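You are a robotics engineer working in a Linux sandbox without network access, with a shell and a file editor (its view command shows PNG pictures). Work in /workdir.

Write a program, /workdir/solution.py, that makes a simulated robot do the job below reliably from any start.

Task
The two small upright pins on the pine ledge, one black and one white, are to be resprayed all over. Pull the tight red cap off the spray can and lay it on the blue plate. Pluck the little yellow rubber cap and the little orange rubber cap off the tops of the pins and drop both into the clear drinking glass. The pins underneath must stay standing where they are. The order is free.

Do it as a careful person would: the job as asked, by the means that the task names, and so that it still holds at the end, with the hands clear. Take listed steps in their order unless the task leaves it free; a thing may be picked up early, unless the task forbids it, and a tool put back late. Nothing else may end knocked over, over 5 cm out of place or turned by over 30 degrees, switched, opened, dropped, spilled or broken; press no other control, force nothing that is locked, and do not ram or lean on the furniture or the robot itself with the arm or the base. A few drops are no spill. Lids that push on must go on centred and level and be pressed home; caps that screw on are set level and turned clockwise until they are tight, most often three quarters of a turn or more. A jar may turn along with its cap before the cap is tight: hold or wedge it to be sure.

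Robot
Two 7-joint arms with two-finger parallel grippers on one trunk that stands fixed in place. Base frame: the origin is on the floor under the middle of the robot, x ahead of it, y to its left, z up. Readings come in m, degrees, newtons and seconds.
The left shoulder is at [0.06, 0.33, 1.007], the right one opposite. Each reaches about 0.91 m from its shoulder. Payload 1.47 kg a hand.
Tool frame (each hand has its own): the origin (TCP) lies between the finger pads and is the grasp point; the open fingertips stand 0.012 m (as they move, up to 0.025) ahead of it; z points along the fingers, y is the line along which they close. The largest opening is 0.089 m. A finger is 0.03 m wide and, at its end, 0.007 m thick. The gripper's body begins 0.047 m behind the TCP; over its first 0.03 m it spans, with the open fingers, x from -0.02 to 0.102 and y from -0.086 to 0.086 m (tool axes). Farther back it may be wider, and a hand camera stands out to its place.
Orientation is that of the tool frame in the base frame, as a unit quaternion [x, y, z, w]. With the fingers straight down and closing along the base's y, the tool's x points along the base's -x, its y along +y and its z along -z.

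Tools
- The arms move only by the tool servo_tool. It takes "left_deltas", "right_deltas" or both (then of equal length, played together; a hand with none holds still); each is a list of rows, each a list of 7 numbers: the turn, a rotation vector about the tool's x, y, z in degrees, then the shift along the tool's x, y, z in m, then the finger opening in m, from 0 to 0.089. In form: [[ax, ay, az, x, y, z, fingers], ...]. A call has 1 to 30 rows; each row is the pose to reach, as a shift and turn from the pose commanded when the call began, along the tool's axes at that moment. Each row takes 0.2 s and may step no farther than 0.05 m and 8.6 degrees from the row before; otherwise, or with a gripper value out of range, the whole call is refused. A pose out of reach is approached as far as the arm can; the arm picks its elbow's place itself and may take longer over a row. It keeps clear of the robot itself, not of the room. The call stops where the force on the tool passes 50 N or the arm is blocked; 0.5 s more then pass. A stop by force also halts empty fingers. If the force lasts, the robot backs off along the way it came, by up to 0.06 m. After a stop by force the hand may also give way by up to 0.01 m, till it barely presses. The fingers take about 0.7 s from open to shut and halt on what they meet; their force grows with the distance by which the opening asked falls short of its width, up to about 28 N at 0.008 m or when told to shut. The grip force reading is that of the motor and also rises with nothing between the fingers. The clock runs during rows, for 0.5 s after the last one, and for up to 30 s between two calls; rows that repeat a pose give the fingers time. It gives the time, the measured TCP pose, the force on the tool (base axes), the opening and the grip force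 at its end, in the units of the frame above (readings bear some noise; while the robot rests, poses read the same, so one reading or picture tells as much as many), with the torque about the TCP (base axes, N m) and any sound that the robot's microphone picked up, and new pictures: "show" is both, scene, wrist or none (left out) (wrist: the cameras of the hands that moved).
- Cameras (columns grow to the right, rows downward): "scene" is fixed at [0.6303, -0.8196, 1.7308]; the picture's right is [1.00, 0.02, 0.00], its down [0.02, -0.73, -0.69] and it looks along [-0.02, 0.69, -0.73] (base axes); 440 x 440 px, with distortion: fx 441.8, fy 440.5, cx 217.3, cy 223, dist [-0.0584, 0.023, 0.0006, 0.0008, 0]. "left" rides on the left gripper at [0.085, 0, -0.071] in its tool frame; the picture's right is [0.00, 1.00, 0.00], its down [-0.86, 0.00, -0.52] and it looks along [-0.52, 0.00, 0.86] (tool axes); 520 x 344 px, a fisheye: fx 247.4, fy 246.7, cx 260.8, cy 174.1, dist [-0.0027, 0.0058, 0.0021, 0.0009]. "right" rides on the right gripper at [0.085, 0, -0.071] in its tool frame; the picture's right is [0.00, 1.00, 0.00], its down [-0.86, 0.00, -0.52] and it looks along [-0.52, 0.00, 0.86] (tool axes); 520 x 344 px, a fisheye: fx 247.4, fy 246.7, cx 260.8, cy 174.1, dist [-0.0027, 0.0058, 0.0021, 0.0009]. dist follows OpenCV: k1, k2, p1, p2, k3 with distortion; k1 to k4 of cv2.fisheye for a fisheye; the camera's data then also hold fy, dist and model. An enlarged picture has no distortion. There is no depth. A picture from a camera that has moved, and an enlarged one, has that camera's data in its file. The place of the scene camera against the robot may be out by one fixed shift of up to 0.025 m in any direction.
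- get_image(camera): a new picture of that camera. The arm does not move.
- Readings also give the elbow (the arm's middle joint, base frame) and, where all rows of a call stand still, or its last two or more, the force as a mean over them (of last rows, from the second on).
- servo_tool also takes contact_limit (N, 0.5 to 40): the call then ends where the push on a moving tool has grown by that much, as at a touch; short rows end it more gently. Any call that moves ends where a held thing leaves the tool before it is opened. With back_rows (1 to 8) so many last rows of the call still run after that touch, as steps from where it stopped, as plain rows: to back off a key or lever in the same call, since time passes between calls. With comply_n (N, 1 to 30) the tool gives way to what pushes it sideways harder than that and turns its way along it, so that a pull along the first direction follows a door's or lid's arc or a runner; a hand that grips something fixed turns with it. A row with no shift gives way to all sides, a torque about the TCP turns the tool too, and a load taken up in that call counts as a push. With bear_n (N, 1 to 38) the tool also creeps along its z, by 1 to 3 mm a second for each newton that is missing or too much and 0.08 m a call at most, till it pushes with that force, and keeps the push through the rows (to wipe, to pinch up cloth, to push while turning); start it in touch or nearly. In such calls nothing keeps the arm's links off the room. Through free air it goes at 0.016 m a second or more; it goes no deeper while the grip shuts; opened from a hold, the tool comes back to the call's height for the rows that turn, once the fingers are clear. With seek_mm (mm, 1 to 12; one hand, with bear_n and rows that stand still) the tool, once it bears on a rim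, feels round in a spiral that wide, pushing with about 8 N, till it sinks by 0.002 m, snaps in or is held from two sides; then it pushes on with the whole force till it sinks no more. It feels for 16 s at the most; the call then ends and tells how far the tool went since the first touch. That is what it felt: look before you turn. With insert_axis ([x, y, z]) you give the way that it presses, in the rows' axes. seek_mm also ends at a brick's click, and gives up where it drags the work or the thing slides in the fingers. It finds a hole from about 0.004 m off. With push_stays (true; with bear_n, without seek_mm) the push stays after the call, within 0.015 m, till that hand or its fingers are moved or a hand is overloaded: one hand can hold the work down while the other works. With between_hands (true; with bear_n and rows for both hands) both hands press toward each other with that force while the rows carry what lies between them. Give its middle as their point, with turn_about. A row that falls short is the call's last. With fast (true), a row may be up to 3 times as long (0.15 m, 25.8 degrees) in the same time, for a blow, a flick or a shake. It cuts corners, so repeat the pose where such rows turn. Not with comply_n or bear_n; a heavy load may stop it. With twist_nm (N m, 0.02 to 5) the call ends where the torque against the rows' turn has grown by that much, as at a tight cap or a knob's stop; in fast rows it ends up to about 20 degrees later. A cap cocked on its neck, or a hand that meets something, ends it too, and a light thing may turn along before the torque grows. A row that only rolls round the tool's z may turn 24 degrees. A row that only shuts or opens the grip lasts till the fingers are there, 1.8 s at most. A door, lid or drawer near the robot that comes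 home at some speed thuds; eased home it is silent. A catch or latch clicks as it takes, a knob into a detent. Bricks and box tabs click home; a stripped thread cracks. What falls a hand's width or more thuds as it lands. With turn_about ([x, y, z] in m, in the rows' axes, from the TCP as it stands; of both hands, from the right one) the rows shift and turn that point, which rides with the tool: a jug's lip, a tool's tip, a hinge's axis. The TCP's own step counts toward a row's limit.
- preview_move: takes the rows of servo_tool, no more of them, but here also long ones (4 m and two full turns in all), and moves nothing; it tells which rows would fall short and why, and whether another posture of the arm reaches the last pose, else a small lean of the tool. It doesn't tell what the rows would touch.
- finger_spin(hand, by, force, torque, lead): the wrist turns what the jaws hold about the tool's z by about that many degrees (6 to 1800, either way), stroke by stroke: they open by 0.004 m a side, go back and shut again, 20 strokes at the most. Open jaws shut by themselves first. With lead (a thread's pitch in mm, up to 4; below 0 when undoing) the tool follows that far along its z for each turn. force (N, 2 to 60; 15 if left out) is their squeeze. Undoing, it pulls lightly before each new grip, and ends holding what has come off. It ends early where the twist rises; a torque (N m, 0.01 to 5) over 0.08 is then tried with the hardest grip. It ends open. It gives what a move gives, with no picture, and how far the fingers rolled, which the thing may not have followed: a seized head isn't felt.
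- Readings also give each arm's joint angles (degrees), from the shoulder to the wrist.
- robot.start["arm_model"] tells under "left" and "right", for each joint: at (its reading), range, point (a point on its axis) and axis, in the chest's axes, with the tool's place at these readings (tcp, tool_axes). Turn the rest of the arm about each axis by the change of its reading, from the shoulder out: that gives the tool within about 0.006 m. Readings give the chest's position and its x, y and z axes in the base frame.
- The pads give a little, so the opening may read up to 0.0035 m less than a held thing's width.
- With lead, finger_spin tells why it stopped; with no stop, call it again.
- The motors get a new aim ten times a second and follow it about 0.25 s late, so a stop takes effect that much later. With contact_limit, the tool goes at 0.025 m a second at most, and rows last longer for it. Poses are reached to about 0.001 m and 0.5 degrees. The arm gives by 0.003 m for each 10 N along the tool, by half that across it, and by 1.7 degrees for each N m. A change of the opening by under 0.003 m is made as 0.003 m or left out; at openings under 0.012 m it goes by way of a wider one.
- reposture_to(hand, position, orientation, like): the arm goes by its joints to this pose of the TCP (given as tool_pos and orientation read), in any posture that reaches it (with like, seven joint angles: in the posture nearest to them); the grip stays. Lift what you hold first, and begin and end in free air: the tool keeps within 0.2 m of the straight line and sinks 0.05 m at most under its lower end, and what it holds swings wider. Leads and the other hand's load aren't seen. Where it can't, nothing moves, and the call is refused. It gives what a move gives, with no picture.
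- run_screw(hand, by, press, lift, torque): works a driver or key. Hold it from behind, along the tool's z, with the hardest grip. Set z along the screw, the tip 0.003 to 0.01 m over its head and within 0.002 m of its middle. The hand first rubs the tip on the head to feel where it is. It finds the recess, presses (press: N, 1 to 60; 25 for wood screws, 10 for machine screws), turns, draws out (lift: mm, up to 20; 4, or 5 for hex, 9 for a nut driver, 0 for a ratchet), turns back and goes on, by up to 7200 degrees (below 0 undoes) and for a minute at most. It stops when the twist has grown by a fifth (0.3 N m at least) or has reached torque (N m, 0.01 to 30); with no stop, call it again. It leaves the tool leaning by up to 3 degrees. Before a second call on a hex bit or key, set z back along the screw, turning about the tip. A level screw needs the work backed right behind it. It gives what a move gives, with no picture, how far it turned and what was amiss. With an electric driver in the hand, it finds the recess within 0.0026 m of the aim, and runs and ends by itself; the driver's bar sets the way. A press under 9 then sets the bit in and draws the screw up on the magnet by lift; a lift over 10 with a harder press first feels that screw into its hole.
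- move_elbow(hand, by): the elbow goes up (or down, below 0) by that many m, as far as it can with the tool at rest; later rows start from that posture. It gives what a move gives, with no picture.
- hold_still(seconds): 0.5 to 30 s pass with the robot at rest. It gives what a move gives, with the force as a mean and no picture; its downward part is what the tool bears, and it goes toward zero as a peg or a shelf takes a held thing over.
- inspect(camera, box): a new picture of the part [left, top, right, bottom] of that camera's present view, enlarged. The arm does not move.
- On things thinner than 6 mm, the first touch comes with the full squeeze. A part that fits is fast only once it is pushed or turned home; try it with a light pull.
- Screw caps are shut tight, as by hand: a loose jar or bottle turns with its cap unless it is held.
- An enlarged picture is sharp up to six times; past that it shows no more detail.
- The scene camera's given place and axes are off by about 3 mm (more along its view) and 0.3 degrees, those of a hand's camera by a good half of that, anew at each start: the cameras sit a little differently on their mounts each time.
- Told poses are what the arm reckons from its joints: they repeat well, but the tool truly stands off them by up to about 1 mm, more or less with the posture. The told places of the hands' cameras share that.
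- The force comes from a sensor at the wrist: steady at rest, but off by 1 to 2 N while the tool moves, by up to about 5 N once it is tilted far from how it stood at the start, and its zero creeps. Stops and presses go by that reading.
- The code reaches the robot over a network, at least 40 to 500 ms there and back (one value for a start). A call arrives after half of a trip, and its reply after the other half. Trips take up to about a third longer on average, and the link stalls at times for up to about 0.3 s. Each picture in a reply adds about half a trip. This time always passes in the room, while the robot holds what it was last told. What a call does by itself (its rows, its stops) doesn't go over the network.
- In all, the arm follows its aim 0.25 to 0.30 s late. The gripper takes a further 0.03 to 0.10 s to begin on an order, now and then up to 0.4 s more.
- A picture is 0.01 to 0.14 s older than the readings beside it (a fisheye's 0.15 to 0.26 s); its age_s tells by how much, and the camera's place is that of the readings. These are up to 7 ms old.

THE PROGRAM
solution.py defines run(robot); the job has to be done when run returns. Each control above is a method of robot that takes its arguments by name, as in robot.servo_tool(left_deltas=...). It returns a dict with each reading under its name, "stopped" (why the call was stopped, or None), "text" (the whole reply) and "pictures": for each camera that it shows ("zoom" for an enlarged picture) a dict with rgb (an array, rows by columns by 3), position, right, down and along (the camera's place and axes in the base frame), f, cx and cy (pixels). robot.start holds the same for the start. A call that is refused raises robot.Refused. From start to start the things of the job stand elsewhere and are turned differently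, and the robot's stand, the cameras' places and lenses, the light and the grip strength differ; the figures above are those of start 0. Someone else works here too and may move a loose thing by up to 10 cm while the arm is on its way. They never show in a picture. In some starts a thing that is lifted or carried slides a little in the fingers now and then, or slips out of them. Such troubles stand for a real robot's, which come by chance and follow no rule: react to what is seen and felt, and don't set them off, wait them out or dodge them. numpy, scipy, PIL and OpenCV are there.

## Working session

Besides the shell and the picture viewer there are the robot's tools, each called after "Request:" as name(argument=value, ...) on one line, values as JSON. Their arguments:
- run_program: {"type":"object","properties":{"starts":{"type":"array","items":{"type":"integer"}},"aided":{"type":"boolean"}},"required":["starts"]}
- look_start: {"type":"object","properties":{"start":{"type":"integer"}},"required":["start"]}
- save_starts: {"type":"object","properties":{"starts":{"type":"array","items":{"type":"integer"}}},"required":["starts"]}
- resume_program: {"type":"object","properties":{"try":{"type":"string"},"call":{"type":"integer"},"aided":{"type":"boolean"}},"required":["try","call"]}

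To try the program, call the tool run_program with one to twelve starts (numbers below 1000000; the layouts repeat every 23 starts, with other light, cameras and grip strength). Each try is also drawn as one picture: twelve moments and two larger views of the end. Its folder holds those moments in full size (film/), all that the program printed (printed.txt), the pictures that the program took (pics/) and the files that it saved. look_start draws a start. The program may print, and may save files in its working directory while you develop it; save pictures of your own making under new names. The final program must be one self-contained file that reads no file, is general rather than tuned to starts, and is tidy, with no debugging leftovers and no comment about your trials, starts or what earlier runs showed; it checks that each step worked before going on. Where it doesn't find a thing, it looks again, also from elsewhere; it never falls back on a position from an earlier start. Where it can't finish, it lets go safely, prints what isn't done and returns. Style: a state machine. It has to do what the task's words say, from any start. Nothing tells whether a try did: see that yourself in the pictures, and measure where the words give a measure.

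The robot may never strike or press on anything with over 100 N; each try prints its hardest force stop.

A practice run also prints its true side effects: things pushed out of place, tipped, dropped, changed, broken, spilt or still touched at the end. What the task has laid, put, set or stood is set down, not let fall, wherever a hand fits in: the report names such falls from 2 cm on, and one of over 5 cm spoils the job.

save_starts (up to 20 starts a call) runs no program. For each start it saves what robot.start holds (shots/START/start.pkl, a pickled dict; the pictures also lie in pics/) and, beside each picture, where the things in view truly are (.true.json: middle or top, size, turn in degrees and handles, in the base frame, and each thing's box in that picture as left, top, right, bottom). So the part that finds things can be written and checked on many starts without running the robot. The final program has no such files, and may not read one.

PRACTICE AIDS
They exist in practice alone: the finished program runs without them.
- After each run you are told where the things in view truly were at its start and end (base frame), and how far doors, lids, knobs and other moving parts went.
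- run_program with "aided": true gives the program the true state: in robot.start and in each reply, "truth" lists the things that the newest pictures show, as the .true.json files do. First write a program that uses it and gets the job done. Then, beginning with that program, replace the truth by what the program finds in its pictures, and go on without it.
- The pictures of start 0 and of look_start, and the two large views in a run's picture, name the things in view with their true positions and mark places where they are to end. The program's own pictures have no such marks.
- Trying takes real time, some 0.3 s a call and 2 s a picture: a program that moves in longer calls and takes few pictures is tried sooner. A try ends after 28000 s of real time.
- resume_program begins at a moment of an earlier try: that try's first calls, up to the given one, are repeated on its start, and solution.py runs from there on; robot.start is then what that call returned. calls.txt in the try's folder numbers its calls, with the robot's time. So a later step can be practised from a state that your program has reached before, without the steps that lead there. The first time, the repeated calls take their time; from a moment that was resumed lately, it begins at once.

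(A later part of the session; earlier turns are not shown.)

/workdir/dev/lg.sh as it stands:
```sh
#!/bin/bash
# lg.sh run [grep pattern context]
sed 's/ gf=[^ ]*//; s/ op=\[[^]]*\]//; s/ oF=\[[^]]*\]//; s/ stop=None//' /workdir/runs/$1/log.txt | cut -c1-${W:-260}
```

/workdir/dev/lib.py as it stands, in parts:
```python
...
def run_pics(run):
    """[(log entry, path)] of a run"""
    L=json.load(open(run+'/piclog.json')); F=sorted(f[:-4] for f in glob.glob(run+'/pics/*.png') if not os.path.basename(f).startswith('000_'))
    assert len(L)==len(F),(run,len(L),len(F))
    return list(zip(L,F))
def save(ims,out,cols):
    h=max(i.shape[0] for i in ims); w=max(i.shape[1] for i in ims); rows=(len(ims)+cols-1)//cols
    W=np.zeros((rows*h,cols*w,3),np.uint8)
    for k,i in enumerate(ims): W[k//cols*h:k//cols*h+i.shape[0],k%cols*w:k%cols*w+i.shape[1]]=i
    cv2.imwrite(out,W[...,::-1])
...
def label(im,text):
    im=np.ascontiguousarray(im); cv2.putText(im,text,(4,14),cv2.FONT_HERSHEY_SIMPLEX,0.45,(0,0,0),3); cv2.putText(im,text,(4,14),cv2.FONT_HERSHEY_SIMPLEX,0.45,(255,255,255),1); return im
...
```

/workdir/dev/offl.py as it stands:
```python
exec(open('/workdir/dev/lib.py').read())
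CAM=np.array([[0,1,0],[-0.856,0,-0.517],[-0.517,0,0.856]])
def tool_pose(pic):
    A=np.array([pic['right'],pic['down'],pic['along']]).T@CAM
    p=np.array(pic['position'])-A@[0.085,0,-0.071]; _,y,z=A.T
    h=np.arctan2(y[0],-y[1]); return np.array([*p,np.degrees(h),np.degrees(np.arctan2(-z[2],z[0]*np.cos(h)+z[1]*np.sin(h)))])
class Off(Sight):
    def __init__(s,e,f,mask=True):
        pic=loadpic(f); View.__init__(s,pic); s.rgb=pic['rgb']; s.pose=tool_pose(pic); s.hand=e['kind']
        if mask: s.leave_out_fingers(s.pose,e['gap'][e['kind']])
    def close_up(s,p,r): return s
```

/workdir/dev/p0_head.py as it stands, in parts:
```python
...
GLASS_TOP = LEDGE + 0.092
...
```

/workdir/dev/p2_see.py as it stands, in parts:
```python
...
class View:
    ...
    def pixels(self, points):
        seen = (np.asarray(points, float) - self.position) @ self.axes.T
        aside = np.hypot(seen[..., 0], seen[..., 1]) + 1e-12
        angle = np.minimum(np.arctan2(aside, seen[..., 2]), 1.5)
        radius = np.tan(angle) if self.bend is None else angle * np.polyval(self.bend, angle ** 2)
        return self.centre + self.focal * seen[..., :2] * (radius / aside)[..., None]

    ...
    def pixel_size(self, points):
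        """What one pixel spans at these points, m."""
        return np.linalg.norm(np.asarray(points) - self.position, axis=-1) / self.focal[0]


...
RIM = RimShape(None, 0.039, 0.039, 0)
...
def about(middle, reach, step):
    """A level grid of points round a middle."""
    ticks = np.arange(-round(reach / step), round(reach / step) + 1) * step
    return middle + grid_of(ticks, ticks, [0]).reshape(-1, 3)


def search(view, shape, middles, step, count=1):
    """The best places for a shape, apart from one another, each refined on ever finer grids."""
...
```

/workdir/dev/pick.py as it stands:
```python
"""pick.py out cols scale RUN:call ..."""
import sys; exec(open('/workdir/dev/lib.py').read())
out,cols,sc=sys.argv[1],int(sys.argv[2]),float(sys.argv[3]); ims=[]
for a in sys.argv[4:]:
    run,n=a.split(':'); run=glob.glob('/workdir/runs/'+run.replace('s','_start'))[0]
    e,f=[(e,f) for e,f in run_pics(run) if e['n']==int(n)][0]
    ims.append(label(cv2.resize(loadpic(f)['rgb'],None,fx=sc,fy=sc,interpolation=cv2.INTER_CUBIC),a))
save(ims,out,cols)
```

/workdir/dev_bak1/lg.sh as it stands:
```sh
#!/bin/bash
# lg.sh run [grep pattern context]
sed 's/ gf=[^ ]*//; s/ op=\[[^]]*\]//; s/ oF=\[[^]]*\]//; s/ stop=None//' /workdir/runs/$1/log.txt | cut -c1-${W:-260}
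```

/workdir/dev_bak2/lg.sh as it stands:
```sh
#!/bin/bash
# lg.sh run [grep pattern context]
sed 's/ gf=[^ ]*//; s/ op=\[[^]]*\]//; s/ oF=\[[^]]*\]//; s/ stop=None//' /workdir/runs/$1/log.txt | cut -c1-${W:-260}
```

Request:
run_program(starts=[107,112,118,122,123,124,125,126,127,128,129,130], aided=true)

```text
start 107: the program ran to its end; ended at 297 s after 174 calls; force stops 0; side effects: none; picture: runs/015_start107/film.png
truly, at the start (base frame, m): spray can middle [0.901, 0.013, 0.974], turned 29.0 degrees; side plate middle [0.751, -0.382, 0.895], turned -91.0 degrees; masking cap middle [0.67, -0.146, 0.925], turned -180.0 degrees; tumbler middle [0.872, -0.193, 0.931], turned -118.0 degrees; masking cap middle [0.67, -0.226, 0.925], turned -180.0 degrees; plunger pin middle [0.67, -0.146, 0.9], turned -180.0 degrees; plunger pin middle [0.67, -0.226, 0.9], turned -180.0 degrees; fixings tub middle [0.695, 0.109, 0.935], turned -90.0 degrees; fixings tub middle [0.698, 0.234, 0.935], turned -90.0 degrees
truly, at the end (base frame, m): spray can middle [0.902, 0.012, 0.974], turned 29.0 degrees; side plate middle [0.751, -0.382, 0.895], turned -91.0 degrees; masking cap middle [0.893, -0.19, 0.907], turned 64.0 degrees; tumbler middle [0.872, -0.193, 0.931], turned -118.0 degrees; masking cap middle [0.869, -0.211, 0.907], turned -96.0 degrees; plunger pin middle [0.669, -0.144, 0.9], turned 180.0 degrees; plunger pin middle [0.669, -0.223, 0.9], turned -179.0 degrees; fixings tub middle [0.698, 0.234, 0.935], turned -90.0 degrees; fixings tub middle [0.697, 0.359, 0.935], turned -91.0 degrees; fixings tub middle [0.695, 0.109, 0.935], turned -90.0 degrees; fixings tub middle [0.691, 0.484, 0.935], turned -90.0 degrees
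truly, parts that move: spline reel turns from 0 (shut) to 360 (open) degrees: 0 at the start, 0 to 0 on the way, 0 at the end
PULL peak 17.8
Done.

start 112: the program ran to its end; ended at 302 s after 199 calls; force stops 0; side effects: none; picture: runs/015_start112/film.png
truly, at the start (base frame, m): spray can middle [0.897, 0.078, 0.974], turned 136.0 degrees; side plate middle [0.852, -0.409, 0.895], turned 110.0 degrees; masking cap middle [0.72, -0.168, 0.925], turned 180.0 degrees; tumbler middle [0.93, -0.157, 0.931], turned -18.0 degrees; masking cap middle [0.72, -0.248, 0.925], turned 180.0 degrees; plunger pin middle [0.72, -0.168, 0.9], turned 180.0 degrees; plunger pin middle [0.72, -0.248, 0.9], turned 180.0 degrees; fixings tub middle [0.747, 0.712, 0.935], turned -88.0 degrees; fixings tub middle [0.751, 0.587, 0.935], turned -88.0 degrees; fixings tub middle [0.741, 0.462, 0.935], turned -90.0 degrees; fixings tub middle [0.742, 0.837, 0.935], turned -92.0 degrees
truly, at the end (base frame, m): spray can middle [0.897, 0.077, 0.974], turned 136.0 degrees; side plate middle [0.852, -0.409, 0.895], turned 110.0 degrees; tumbler middle [0.93, -0.157, 0.931], turned -18.0 degrees; plunger pin middle [0.72, -0.167, 0.9], turned -180.0 degrees; plunger pin middle [0.72, -0.248, 0.9], turned -180.0 degrees; fixings tub middle [0.748, 0.212, 0.935], turned -90.0 degrees; fixings tub middle [0.747, 0.337, 0.935], turned -91.0 degrees; fixings tub middle [0.745, 0.087, 0.935], turned -90.0 degrees; fixings tub middle [0.741, 0.462, 0.935], turned -90.0 degrees
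truly, parts that move: spline reel turns from 0 (shut) to 360 (open) degrees: 0 at the start, 0 to 0 on the way, 0 at the end
PULL peak 17.2
Done.

start 118: the program ran to its end; ended at 218 s after 149 calls; force stops 0; side effects: none; picture: runs/015_start118/film.png
truly, at the start (base frame, m): spray can middle [0.714, 0.126, 0.974], turned -152.0 degrees; side plate middle [0.838, -0.368, 0.895], turned -21.0 degrees; masking cap middle [0.72, -0.005, 0.925], turned 180.0 degrees; tumbler middle [0.863, -0.108, 0.931], turned 151.0 degrees; masking cap middle [0.72, -0.085, 0.925], turned 180.0 degrees; plunger pin middle [0.72, -0.005, 0.9], turned 180.0 degrees; plunger pin middle [0.72, -0.085, 0.9], turned 180.0 degrees
truly, at the end (base frame, m): spray can middle [0.712, 0.126, 0.974], turned -150.0 degrees; side plate middle [0.838, -0.368, 0.895], turned -21.0 degrees; masking cap middle [0.876, -0.103, 0.907], turned 176.0 degrees; tumbler middle [0.863, -0.108, 0.931], turned 151.0 degrees; plunger pin middle [0.72, -0.005, 0.9], turned 180.0 degrees; plunger pin middle [0.72, -0.084, 0.9], turned 180.0 degrees; fixings tub middle [0.745, 0.25, 0.935], turned -90.0 degrees; fixings tub middle [0.748, 0.375, 0.935], turned -90.0 degrees
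truly, parts that move: spline reel turns from 0 (shut) to 360 (open) degrees: 0 at the start, 0 to 0 on the way, 0 at the end
PULL peak 15.2
Done.

start 122: the program ran to its end; ended at 344 s after 179 calls; force stops 0; side effects: none; picture: runs/015_start122/film.png
truly, at the start (base frame, m): spray can middle [0.878, 0.082, 0.974], turned -116.0 degrees; side plate middle [0.818, -0.373, 0.895], turned -147.0 degrees; masking cap middle [0.72, -0.123, 0.925], turned 180.0 degrees; tumbler middle [0.906, -0.105, 0.931], turned 38.0 degrees; masking cap middle [0.72, -0.203, 0.925], turned 180.0 degrees; plunger pin middle [0.72, -0.123, 0.9], turned 180.0 degrees; plunger pin middle [0.72, -0.203, 0.9], turned 180.0 degrees
truly, at the end (base frame, m): spray can middle [0.878, 0.082, 0.974], turned -115.0 degrees; side plate middle [0.818, -0.373, 0.895], turned -147.0 degrees; tumbler middle [0.906, -0.105, 0.931], turned 38.0 degrees; plunger pin middle [0.72, -0.122, 0.9], turned 180.0 degrees; plunger pin middle [0.72, -0.203, 0.9], turned -180.0 degrees; fixings tub middle [0.748, 0.257, 0.935], turned -90.0 degrees; fixings tub middle [0.745, 0.132, 0.935], turned -90.0 degrees; fixings tub middle [0.747, 0.382, 0.935], turned -91.0 degrees
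truly, parts that move: spline reel turns from 0 (shut) to 360 (open) degrees: 0 at the start, 0 to 0 on the way, 0 at the end
PULL peak 14.3
Done.

start 123: the program ran to its end; ended at 312 s after 205 calls; force stops 0; side effects: none; picture: runs/015_start123/film.png
truly, at the start (base frame, m): spray can middle [0.922, 0.243, 0.974], turned -167.0 degrees; side plate middle [0.814, -0.314, 0.895], turned 2.0 degrees; masking cap middle [0.751, -0.01, 0.925], turned -180.0 degrees; tumbler middle [0.839, -0.011, 0.931], turned 10.0 degrees; masking cap middle [0.751, -0.09, 0.925], turned -180.0 degrees; plunger pin middle [0.751, -0.01, 0.9], turned -180.0 degrees; plunger pin middle [0.751, -0.09, 0.9], turned -180.0 degrees
truly, at the end (base frame, m): spray can middle [0.923, 0.244, 0.974], turned -172.0 degrees; side plate middle [0.814, -0.314, 0.895], turned 2.0 degrees; masking cap middle [0.854, -0.003, 0.907], turned 167.0 degrees; tumbler middle [0.839, -0.011, 0.931], turned 10.0 degrees; plunger pin middle [0.751, -0.01, 0.9], turned 180.0 degrees; plunger pin middle [0.751, -0.09, 0.9], turned 180.0 degrees; fixings tub middle [0.776, 0.245, 0.935], turned -90.0 degrees; fixings tub middle [0.779, 0.37, 0.935], turned -90.0 degrees; lid middle [0.816, -0.314, 0.917], turned 162.0 degrees
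PULL peak 18.2
Done.

start 124: the program ran to its end; ended at 275 s after 239 calls; force stops 0; side effects: none; picture: runs/015_start124/film.png
truly, at the start (base frame, m): spray can middle [0.628, 0.103, 0.974], turned -68.0 degrees; side plate middle [0.743, -0.109, 0.895], turned 13.0 degrees; masking cap middle [0.57, 0.028, 0.925], turned 180.0 degrees; tumbler middle [0.77, 0.137, 0.931], turned -160.0 degrees; masking cap middle [0.57, -0.052, 0.925], turned 180.0 degrees; plunger pin middle [0.57, 0.028, 0.9], turned 180.0 degrees; plunger pin middle [0.57, -0.052, 0.9], turned 180.0 degrees; lid middle [0.628, 0.103, 1.058], turned -68.0 degrees
truly, at the end (base frame, m): spray can middle [0.628, 0.105, 0.974], turned -67.0 degrees; side plate middle [0.743, -0.109, 0.895], turned 13.0 degrees; tumbler middle [0.77, 0.137, 0.931], turned -160.0 degrees; masking cap middle [0.791, 0.137, 0.907], turned -91.0 degrees; plunger pin middle [0.57, 0.028, 0.9], turned 180.0 degrees; plunger pin middle [0.57, -0.052, 0.9], turned 180.0 degrees; fixings tub middle [0.595, 0.283, 0.935], turned -90.0 degrees; fixings tub middle [0.598, 0.408, 0.935], turned -90.0 degrees
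truly, parts that move: spline reel turns from 0 (shut) to 360 (open) degrees: 0 at the start, 0 to 0 on the way, 0 at the end
orange cap: the orange cap is not to be seen
orange cap: the orange cap is not to be seen
orange cap: the orange cap is not to be seen
orange cap: the orange cap is not to be seen
orange cap: the orange cap is not to be seen
orange cap: the orange cap is not to be seen
PULL peak 15.3
Done.

start 125: the program ran to its end; ended at 231 s after 155 calls; force stops 0; side effects: none; picture: runs/015_start125/film.png
truly, at the start (base frame, m): spray can middle [0.743, -0.125, 0.974], turned -90.0 degrees; side plate middle [0.892, -0.423, 0.895], turned 152.0 degrees; masking cap middle [0.72, -0.19, 0.925], turned -180.0 degrees; tumbler middle [0.867, -0.097, 0.931], turned 118.0 degrees; masking cap middle [0.72, -0.27, 0.925], turned -180.0 degrees; plunger pin middle [0.72, -0.19, 0.9], turned -180.0 degrees; plunger pin middle [0.72, -0.27, 0.9], turned -180.0 degrees
truly, at the end (base frame, m): spray can middle [0.74, -0.126, 0.974], turned -94.0 degrees; side plate middle [0.892, -0.423, 0.895], turned 152.0 degrees; tumbler middle [0.867, -0.097, 0.931], turned 118.0 degrees; masking cap middle [0.881, -0.102, 0.907], turned 54.0 degrees; plunger pin middle [0.72, -0.19, 0.9], turned 180.0 degrees; plunger pin middle [0.72, -0.27, 0.9], turned -180.0 degrees; fixings tub middle [0.748, 0.19, 0.935], turned -90.0 degrees; fixings tub middle [0.747, 0.315, 0.935], turned -91.0 degrees; fixings tub middle [0.745, 0.065, 0.935], turned -90.0 degrees; fixings tub middle [0.741, 0.44, 0.935], turned -90.0 degrees
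truly, parts that move: spline reel turns from 0 (shut) to 360 (open) degrees: 0 at the start, 0 to 0 on the way, 0 at the end
PULL peak 13.8
Done.

start 126: the program ran to its end; ended at 282 s after 176 calls; force stops 0; side effects: none; picture: runs/015_start126/film.png
truly, at the start (base frame, m): spray can middle [0.91, 0.174, 0.974], turned 154.0 degrees; side plate middle [0.818, -0.41, 0.895], turned 39.0 degrees; masking cap middle [0.72, -0.06, 0.925], turned 180.0 degrees; tumbler middle [0.832, -0.155, 0.931], turned -137.0 degrees; masking cap middle [0.72, -0.14, 0.925], turned 180.0 degrees; plunger pin middle [0.72, -0.06, 0.9], turned 180.0 degrees; plunger pin middle [0.72, -0.14, 0.9], turned 180.0 degrees
truly, at the end (base frame, m): spray can middle [0.911, 0.175, 0.974], turned 155.0 degrees; side plate middle [0.818, -0.41, 0.895], turned 39.0 degrees; masking cap middle [0.845, -0.153, 0.907], turned 170.0 degrees; tumbler middle [0.832, -0.155, 0.931], turned -137.0 degrees; plunger pin middle [0.719, -0.059, 0.9], turned 180.0 degrees; plunger pin middle [0.72, -0.139, 0.9], turned 180.0 degrees; fixings tub middle [0.745, 0.195, 0.935], turned -90.0 degrees; fixings tub middle [0.748, 0.32, 0.935], turned -90.0 degrees; fixings tub middle [0.747, 0.445, 0.935], turned -91.0 degrees
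PULL peak 19.4
Done.

start 127: the program ran to its end; ended at 299 s after 162 calls; force stops 0; side effects: none; picture: runs/015_start127/film.png
truly, at the start (base frame, m): spray can middle [0.887, 0.047, 0.974], turned 82.0 degrees; side plate middle [0.857, -0.382, 0.895], turned -85.0 degrees; masking cap middle [0.77, -0.074, 0.925], turned -180.0 degrees; tumbler middle [0.937, -0.162, 0.931], turned 7.0 degrees; masking cap middle [0.77, -0.154, 0.925], turned -180.0 degrees; plunger pin middle [0.77, -0.074, 0.9], turned -180.0 degrees; plunger pin middle [0.77, -0.154, 0.9], turned -180.0 degrees
truly, at the end (base frame, m): spray can middle [0.888, 0.046, 0.974], turned 83.0 degrees; side plate middle [0.857, -0.382, 0.895], turned -85.0 degrees; tumbler middle [0.937, -0.162, 0.931], turned 7.0 degrees; masking cap middle [0.95, -0.146, 0.907], turned 86.0 degrees; plunger pin middle [0.77, -0.073, 0.9], turned 180.0 degrees; plunger pin middle [0.77, -0.153, 0.9], turned -180.0 degrees; fixings tub middle [0.795, 0.181, 0.935], turned -90.0 degrees; fixings tub middle [0.798, 0.306, 0.935], turned -90.0 degrees; fixings tub middle [0.797, 0.431, 0.935], turned -91.0 degrees
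truly, parts that move: spline reel turns from 0 (shut) to 360 (open) degrees: 0 at the start, 0 to 0 on the way, 0 at the end
PULL peak 16.5
Done.

start 128: the program ran to its end; ended at 194 s after 112 calls; force stops 0; side effects: none; picture: runs/015_start128/film.png
truly, at the start (base frame, m): spray can middle [0.809, -0.073, 0.974], turned 173.0 degrees; side plate middle [0.867, -0.443, 0.895], turned 92.0 degrees; masking cap middle [0.72, -0.143, 0.925], turned -180.0 degrees; tumbler middle [0.796, -0.2, 0.931], turned -102.0 degrees; masking cap middle [0.72, -0.223, 0.925], turned -180.0 degrees; plunger pin middle [0.72, -0.143, 0.9], turned -180.0 degrees; plunger pin middle [0.72, -0.223, 0.9], turned -180.0 degrees
truly, at the end (base frame, m): spray can middle [0.81, -0.071, 0.974], turned 175.0 degrees; side plate middle [0.867, -0.443, 0.895], turned 92.0 degrees; tumbler middle [0.796, -0.2, 0.931], turned -102.0 degrees; masking cap middle [0.806, -0.21, 0.907], turned 112.0 degrees; plunger pin middle [0.72, -0.145, 0.9], turned 180.0 degrees; plunger pin middle [0.72, -0.224, 0.9], turned -180.0 degrees; fixings tub middle [0.748, 0.237, 0.935], turned -90.0 degrees; fixings tub middle [0.747, 0.362, 0.935], turned -91.0 degrees; fixings tub middle [0.745, 0.112, 0.935], turned -90.0 degrees
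truly, parts that move: spline reel turns from 0 (shut) to 360 (open) degrees: 0 at the start, 0 to 0 on the way, 0 at the end
PULL peak 17.9
Done.

start 129: the program ran to its end; ended at 227 s after 156 calls; force stops 0; side effects: none; picture: runs/015_start129/film.png
truly, at the start (base frame, m): spray can middle [0.755, 0.111, 0.974], turned -2.0 degrees; side plate middle [0.89, -0.368, 0.895], turned -100.0 degrees; masking cap middle [0.72, 0.003, 0.925], turned 180.0 degrees; tumbler middle [0.883, 0.037, 0.931], turned -79.0 degrees; masking cap middle [0.72, -0.077, 0.925], turned 180.0 degrees; plunger pin middle [0.72, 0.003, 0.9], turned 180.0 degrees; plunger pin middle [0.72, -0.077, 0.9], turned 180.0 degrees
truly, at the end (base frame, m): spray can middle [0.756, 0.111, 0.974], turned -1.0 degrees; side plate middle [0.89, -0.368, 0.895], turned -100.0 degrees; tumbler middle [0.883, 0.037, 0.931], turned -79.0 degrees; plunger pin middle [0.718, 0.006, 0.9], turned -179.0 degrees; plunger pin middle [0.72, -0.076, 0.9], turned 180.0 degrees; fixings tub middle [0.745, 0.258, 0.935], turned -90.0 degrees; fixings tub middle [0.748, 0.383, 0.935], turned -90.0 degrees
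PULL peak 17.2
Done.

start 130: the program ran to its end; ended at 286 s after 164 calls; force stops 0; side effects: none; picture: runs/015_start130/film.png
truly, at the start (base frame, m): spray can middle [0.901, 0.013, 0.974], turned 29.0 degrees; side plate middle [0.751, -0.382, 0.895], turned -91.0 degrees; masking cap middle [0.67, -0.146, 0.925], turned 180.0 degrees; tumbler middle [0.872, -0.193, 0.931], turned -118.0 degrees; masking cap middle [0.67, -0.226, 0.925], turned 180.0 degrees; plunger pin middle [0.67, -0.146, 0.9], turned 180.0 degrees; plunger pin middle [0.67, -0.226, 0.9], turned 180.0 degrees
truly, at the end (base frame, m): spray can middle [0.895, 0.02, 0.974], turned 29.0 degrees; side plate middle [0.751, -0.382, 0.895], turned -91.0 degrees; tumbler middle [0.872, -0.193, 0.931], turned -118.0 degrees; plunger pin middle [0.67, -0.146, 0.9], turned 180.0 degrees; plunger pin middle [0.67, -0.226, 0.9], turned -180.0 degrees; fixings tub middle [0.698, 0.234, 0.935], turned -90.0 degrees; fixings tub middle [0.697, 0.359, 0.935], turned -91.0 degrees; fixings tub middle [0.695, 0.109, 0.935], turned -90.0 degrees; fixings tub middle [0.691, 0.484, 0.935], turned -90.0 degrees
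truly, parts that move: spline reel turns from 0 (shut) to 360 (open) degrees: 0 at the start, 0 to 0 on the way, 0 at the end
PULL peak 18.5
Done.
```

```bash
cd /workdir; W=170 dev/lg.sh 015_start124 | grep -B16 -m1 '!!' ; grep -c BIGERR runs/015*/log.txt; grep -h "NOT FOUND" runs/015*/log.txt | grep -v orange | head -20; grep -c "== carry_can" runs/015*/log.txt
```

```text
  #63 t=97.0 right n=22 p=[ 0.3663 -0.2206  1.2316] F=[-2.4, -0.3, 1.8] gap=0.0436 q=[-95, 72, 164, 140, -66, 84, 59]
   see#64 right can: [0.6276 0.1002] err=[-0.4 -2.8] s=[0.76]
   see#64 right plate: [ 0.743  -0.1096] err=[ 0.  -0.6] s=[0.83]
   see#65 right glass: [0.771  0.1387] err=[1.  1.7] s=[0.13, 0.69]
   see#69 right orange cap: [0.7873 0.3583] err=[ -3.7 221.3] z=0.895/0.907 BIGERR s=[0.6, 0.38, 0.24, 0.64, 0.31, 0.37]
== choose task=survey t=97 #69
== pluck_cap task=orange cap t=97 #69
  #70 t=100.5 left n=2 p=[0.3657 0.2403 1.2299] F=[-0.5, 0.5, -1.0] gap=0.0444 q=[-77, 89, 163, 140, -72, 95, 48]
  #72 t=105.1 left n=19 p=[0.7394 0.3272 0.9953] F=[-0.1, -0.2, 0.1] gap=0.0444 q=[-47, 74, 102, 91, -108, 94, 75]
   see#73 left orange cap: NOT FOUND s=[0.0, 0.0]
  #75 t=107.0 left n=4 p=[0.7101 0.3093 1.0447] F=[0.0, -0.2, 0.0] gap=0.0444 q=[-48, 70, 107, 93, -104, 99, 76]
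   glance#76 glass: [0.7693 0.14  ] err=[-0.7  3. ] s=[0.62]
   see#76 left orange cap: NOT FOUND s=[0.0, 0.0]
  #78 t=108.8 left n=4 p=[0.6808 0.2904 1.0938] F=[0.0, -0.2, 0.1] gap=0.0444 q=[-47, 66, 112, 93, -100, 104, 77]
   glance#79 glass: [0.7697 0.1403] err=[-0.3  3.3] s=[0.76]
   see#79 left orange cap: NOT FOUND s=[0.0, 0.0]
!! orange cap: the orange cap is not to be seen
runs/015_start107/log.txt:0
runs/015_start112/log.txt:0
runs/015_start118/log.txt:0
runs/015_start122/log.txt:0
runs/015_start123/log.txt:0
runs/015_start124/log.txt:7
runs/015_start125/log.txt:0
runs/015_start126/log.txt:3
runs/015_start127/log.txt:0
runs/015_start128/log.txt:0
runs/015_start129/log.txt:0
runs/015_start130/log.txt:0
   see#20 right glass: NOT FOUND s=[0.09, 0.02, 0.13, -0.01]
   see#26 left glass: NOT FOUND s=[0.17, 0.19, 0.16, 0.1]
   see#44 right glass: NOT FOUND s=[0.14]
   see#54 right glass: NOT FOUND s=[-0.0]
   see#60 left glass: NOT FOUND s=[0.08, -0.06]
   see#77 right glass: NOT FOUND s=[0.11]
   see#87 right glass: NOT FOUND s=[0.06]
   see#120 right glass: NOT FOUND s=[0.05]
   see#164 right glass: NOT FOUND s=[0.02]
   see#197 right glass: NOT FOUND s=[0.02]
   see#32 right glass: NOT FOUND s=[0.11]
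   see#58 right glass: NOT FOUND s=[0.09]
   see#102 right glass: NOT FOUND s=[0.05]
   see#20 right glass: NOT FOUND s=[0.15, 0.13, 0.11, 0.15]
   see#32 right glass: NOT FOUND s=[0.1]
   see#59 right glass: NOT FOUND s=[0.15]
   see#56 right glass: NOT FOUND s=[0.19]
runs/015_start107/log.txt:3
runs/015_start112/log.txt:2
runs/015_start118/log.txt:2
runs/015_start122/log.txt:2
runs/015_start123/log.txt:4
runs/015_start124/log.txt:0
runs/015_start125/log.txt:2
runs/015_start126/log.txt:2
runs/015_start127/log.txt:2
runs/015_start128/log.txt:0
runs/015_start129/log.txt:2
runs/015_start130/log.txt:2
```

```bash
cd /workdir; grep "glass: NOT FOUND" runs/015*/log.txt | sed 's/runs.//; s/.log.txt//' ; python3 dev/pick.py /tmp/a.png 3 1.0 015s124:64 015s124:68 015s124:69; grep -h BIGERR runs/015_start126/log.txt
```

```text
015_start112:   see#20 right glass: NOT FOUND s=[0.09, 0.02, 0.13, -0.01]
015_start112:   see#26 left glass: NOT FOUND s=[0.17, 0.19, 0.16, 0.1]
015_start112:   see#44 right glass: NOT FOUND s=[0.14]
015_start112:   see#54 right glass: NOT FOUND s=[-0.0]
015_start112:   see#60 left glass: NOT FOUND s=[0.08, -0.06]
015_start112:   see#77 right glass: NOT FOUND s=[0.11]
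015_start112:   see#87 right glass: NOT FOUND s=[0.06]
015_start112:   see#120 right glass: NOT FOUND s=[0.05]
015_start112:   see#164 right glass: NOT FOUND s=[0.02]
015_start112:   see#197 right glass: NOT FOUND s=[0.02]
015_start122:   see#32 right glass: NOT FOUND s=[0.11]
015_start122:   see#58 right glass: NOT FOUND s=[0.09]
015_start122:   see#102 right glass: NOT FOUND s=[0.05]
015_start125:   see#20 right glass: NOT FOUND s=[0.15, 0.13, 0.11, 0.15]
015_start127:   see#32 right glass: NOT FOUND s=[0.1]
015_start127:   see#59 right glass: NOT FOUND s=[0.15]
015_start129:   see#56 right glass: NOT FOUND s=[0.19]
   see#17 right can: [0.8987 0.1673] err=[-11.3  -6.7] BIGERR s=[0.79]
   see#40 right can: [0.8987 0.1673] err=[-11.3  -6.7] BIGERR s=[0.78]
   see#63 right can: [0.8987 0.1673] err=[-11.3  -6.7] BIGERR s=[0.81]
```

View /tmp/a.png

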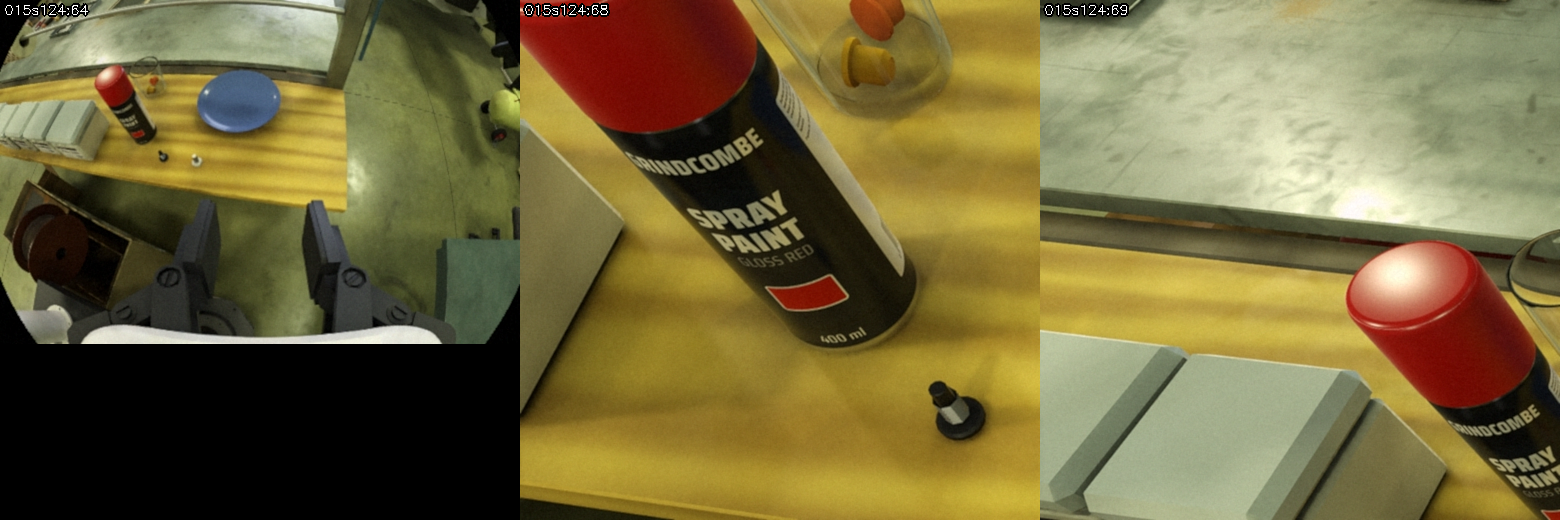

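```bash
cd /workdir; python3 - <<'E'
exec(open('/workdir/dev/offl.py').read())
ims=[]
for run,ns in(('112',(17,44,54,60)),('122',(32,)),('125',(17,)),('127',(32,)),('129',(56,))):
  P=run_pics('/workdir/runs/015_start'+run)
  g=[np.array(t['centre']) for e,f in P for t in e['truth'] or [] if t['name']=='tumbler'][0]
  for n in ns:
    e,f=[(e,f) for e,f in P if e['n']<=n and e['kind']!='zoom'][-1]
    v=Off(e,f); c=v.pixels([g[0],g[1],0.95]).astype(int); h=int(0.09/v.pixel_size(g))
    im=cv2.copyMakeBorder(v.rgb,200,200,200,200,0)[c[1]+200-h:c[1]+200+h,c[0]+200-h:c[0]+200+h]
    s=search(v,RIM,about([g[0],g[1],GLASS_TOP-0.001],0.012,0.003),0.003)[0].score
    ims.append(label(cv2.resize(im,(380,380),interpolation=cv2.INTER_CUBIC),f'{run}:{e["n"]} {e["state"]} {s:.2f}'))
save(ims,'/tmp/a.png',4)
E
```

```text
(no output)
```

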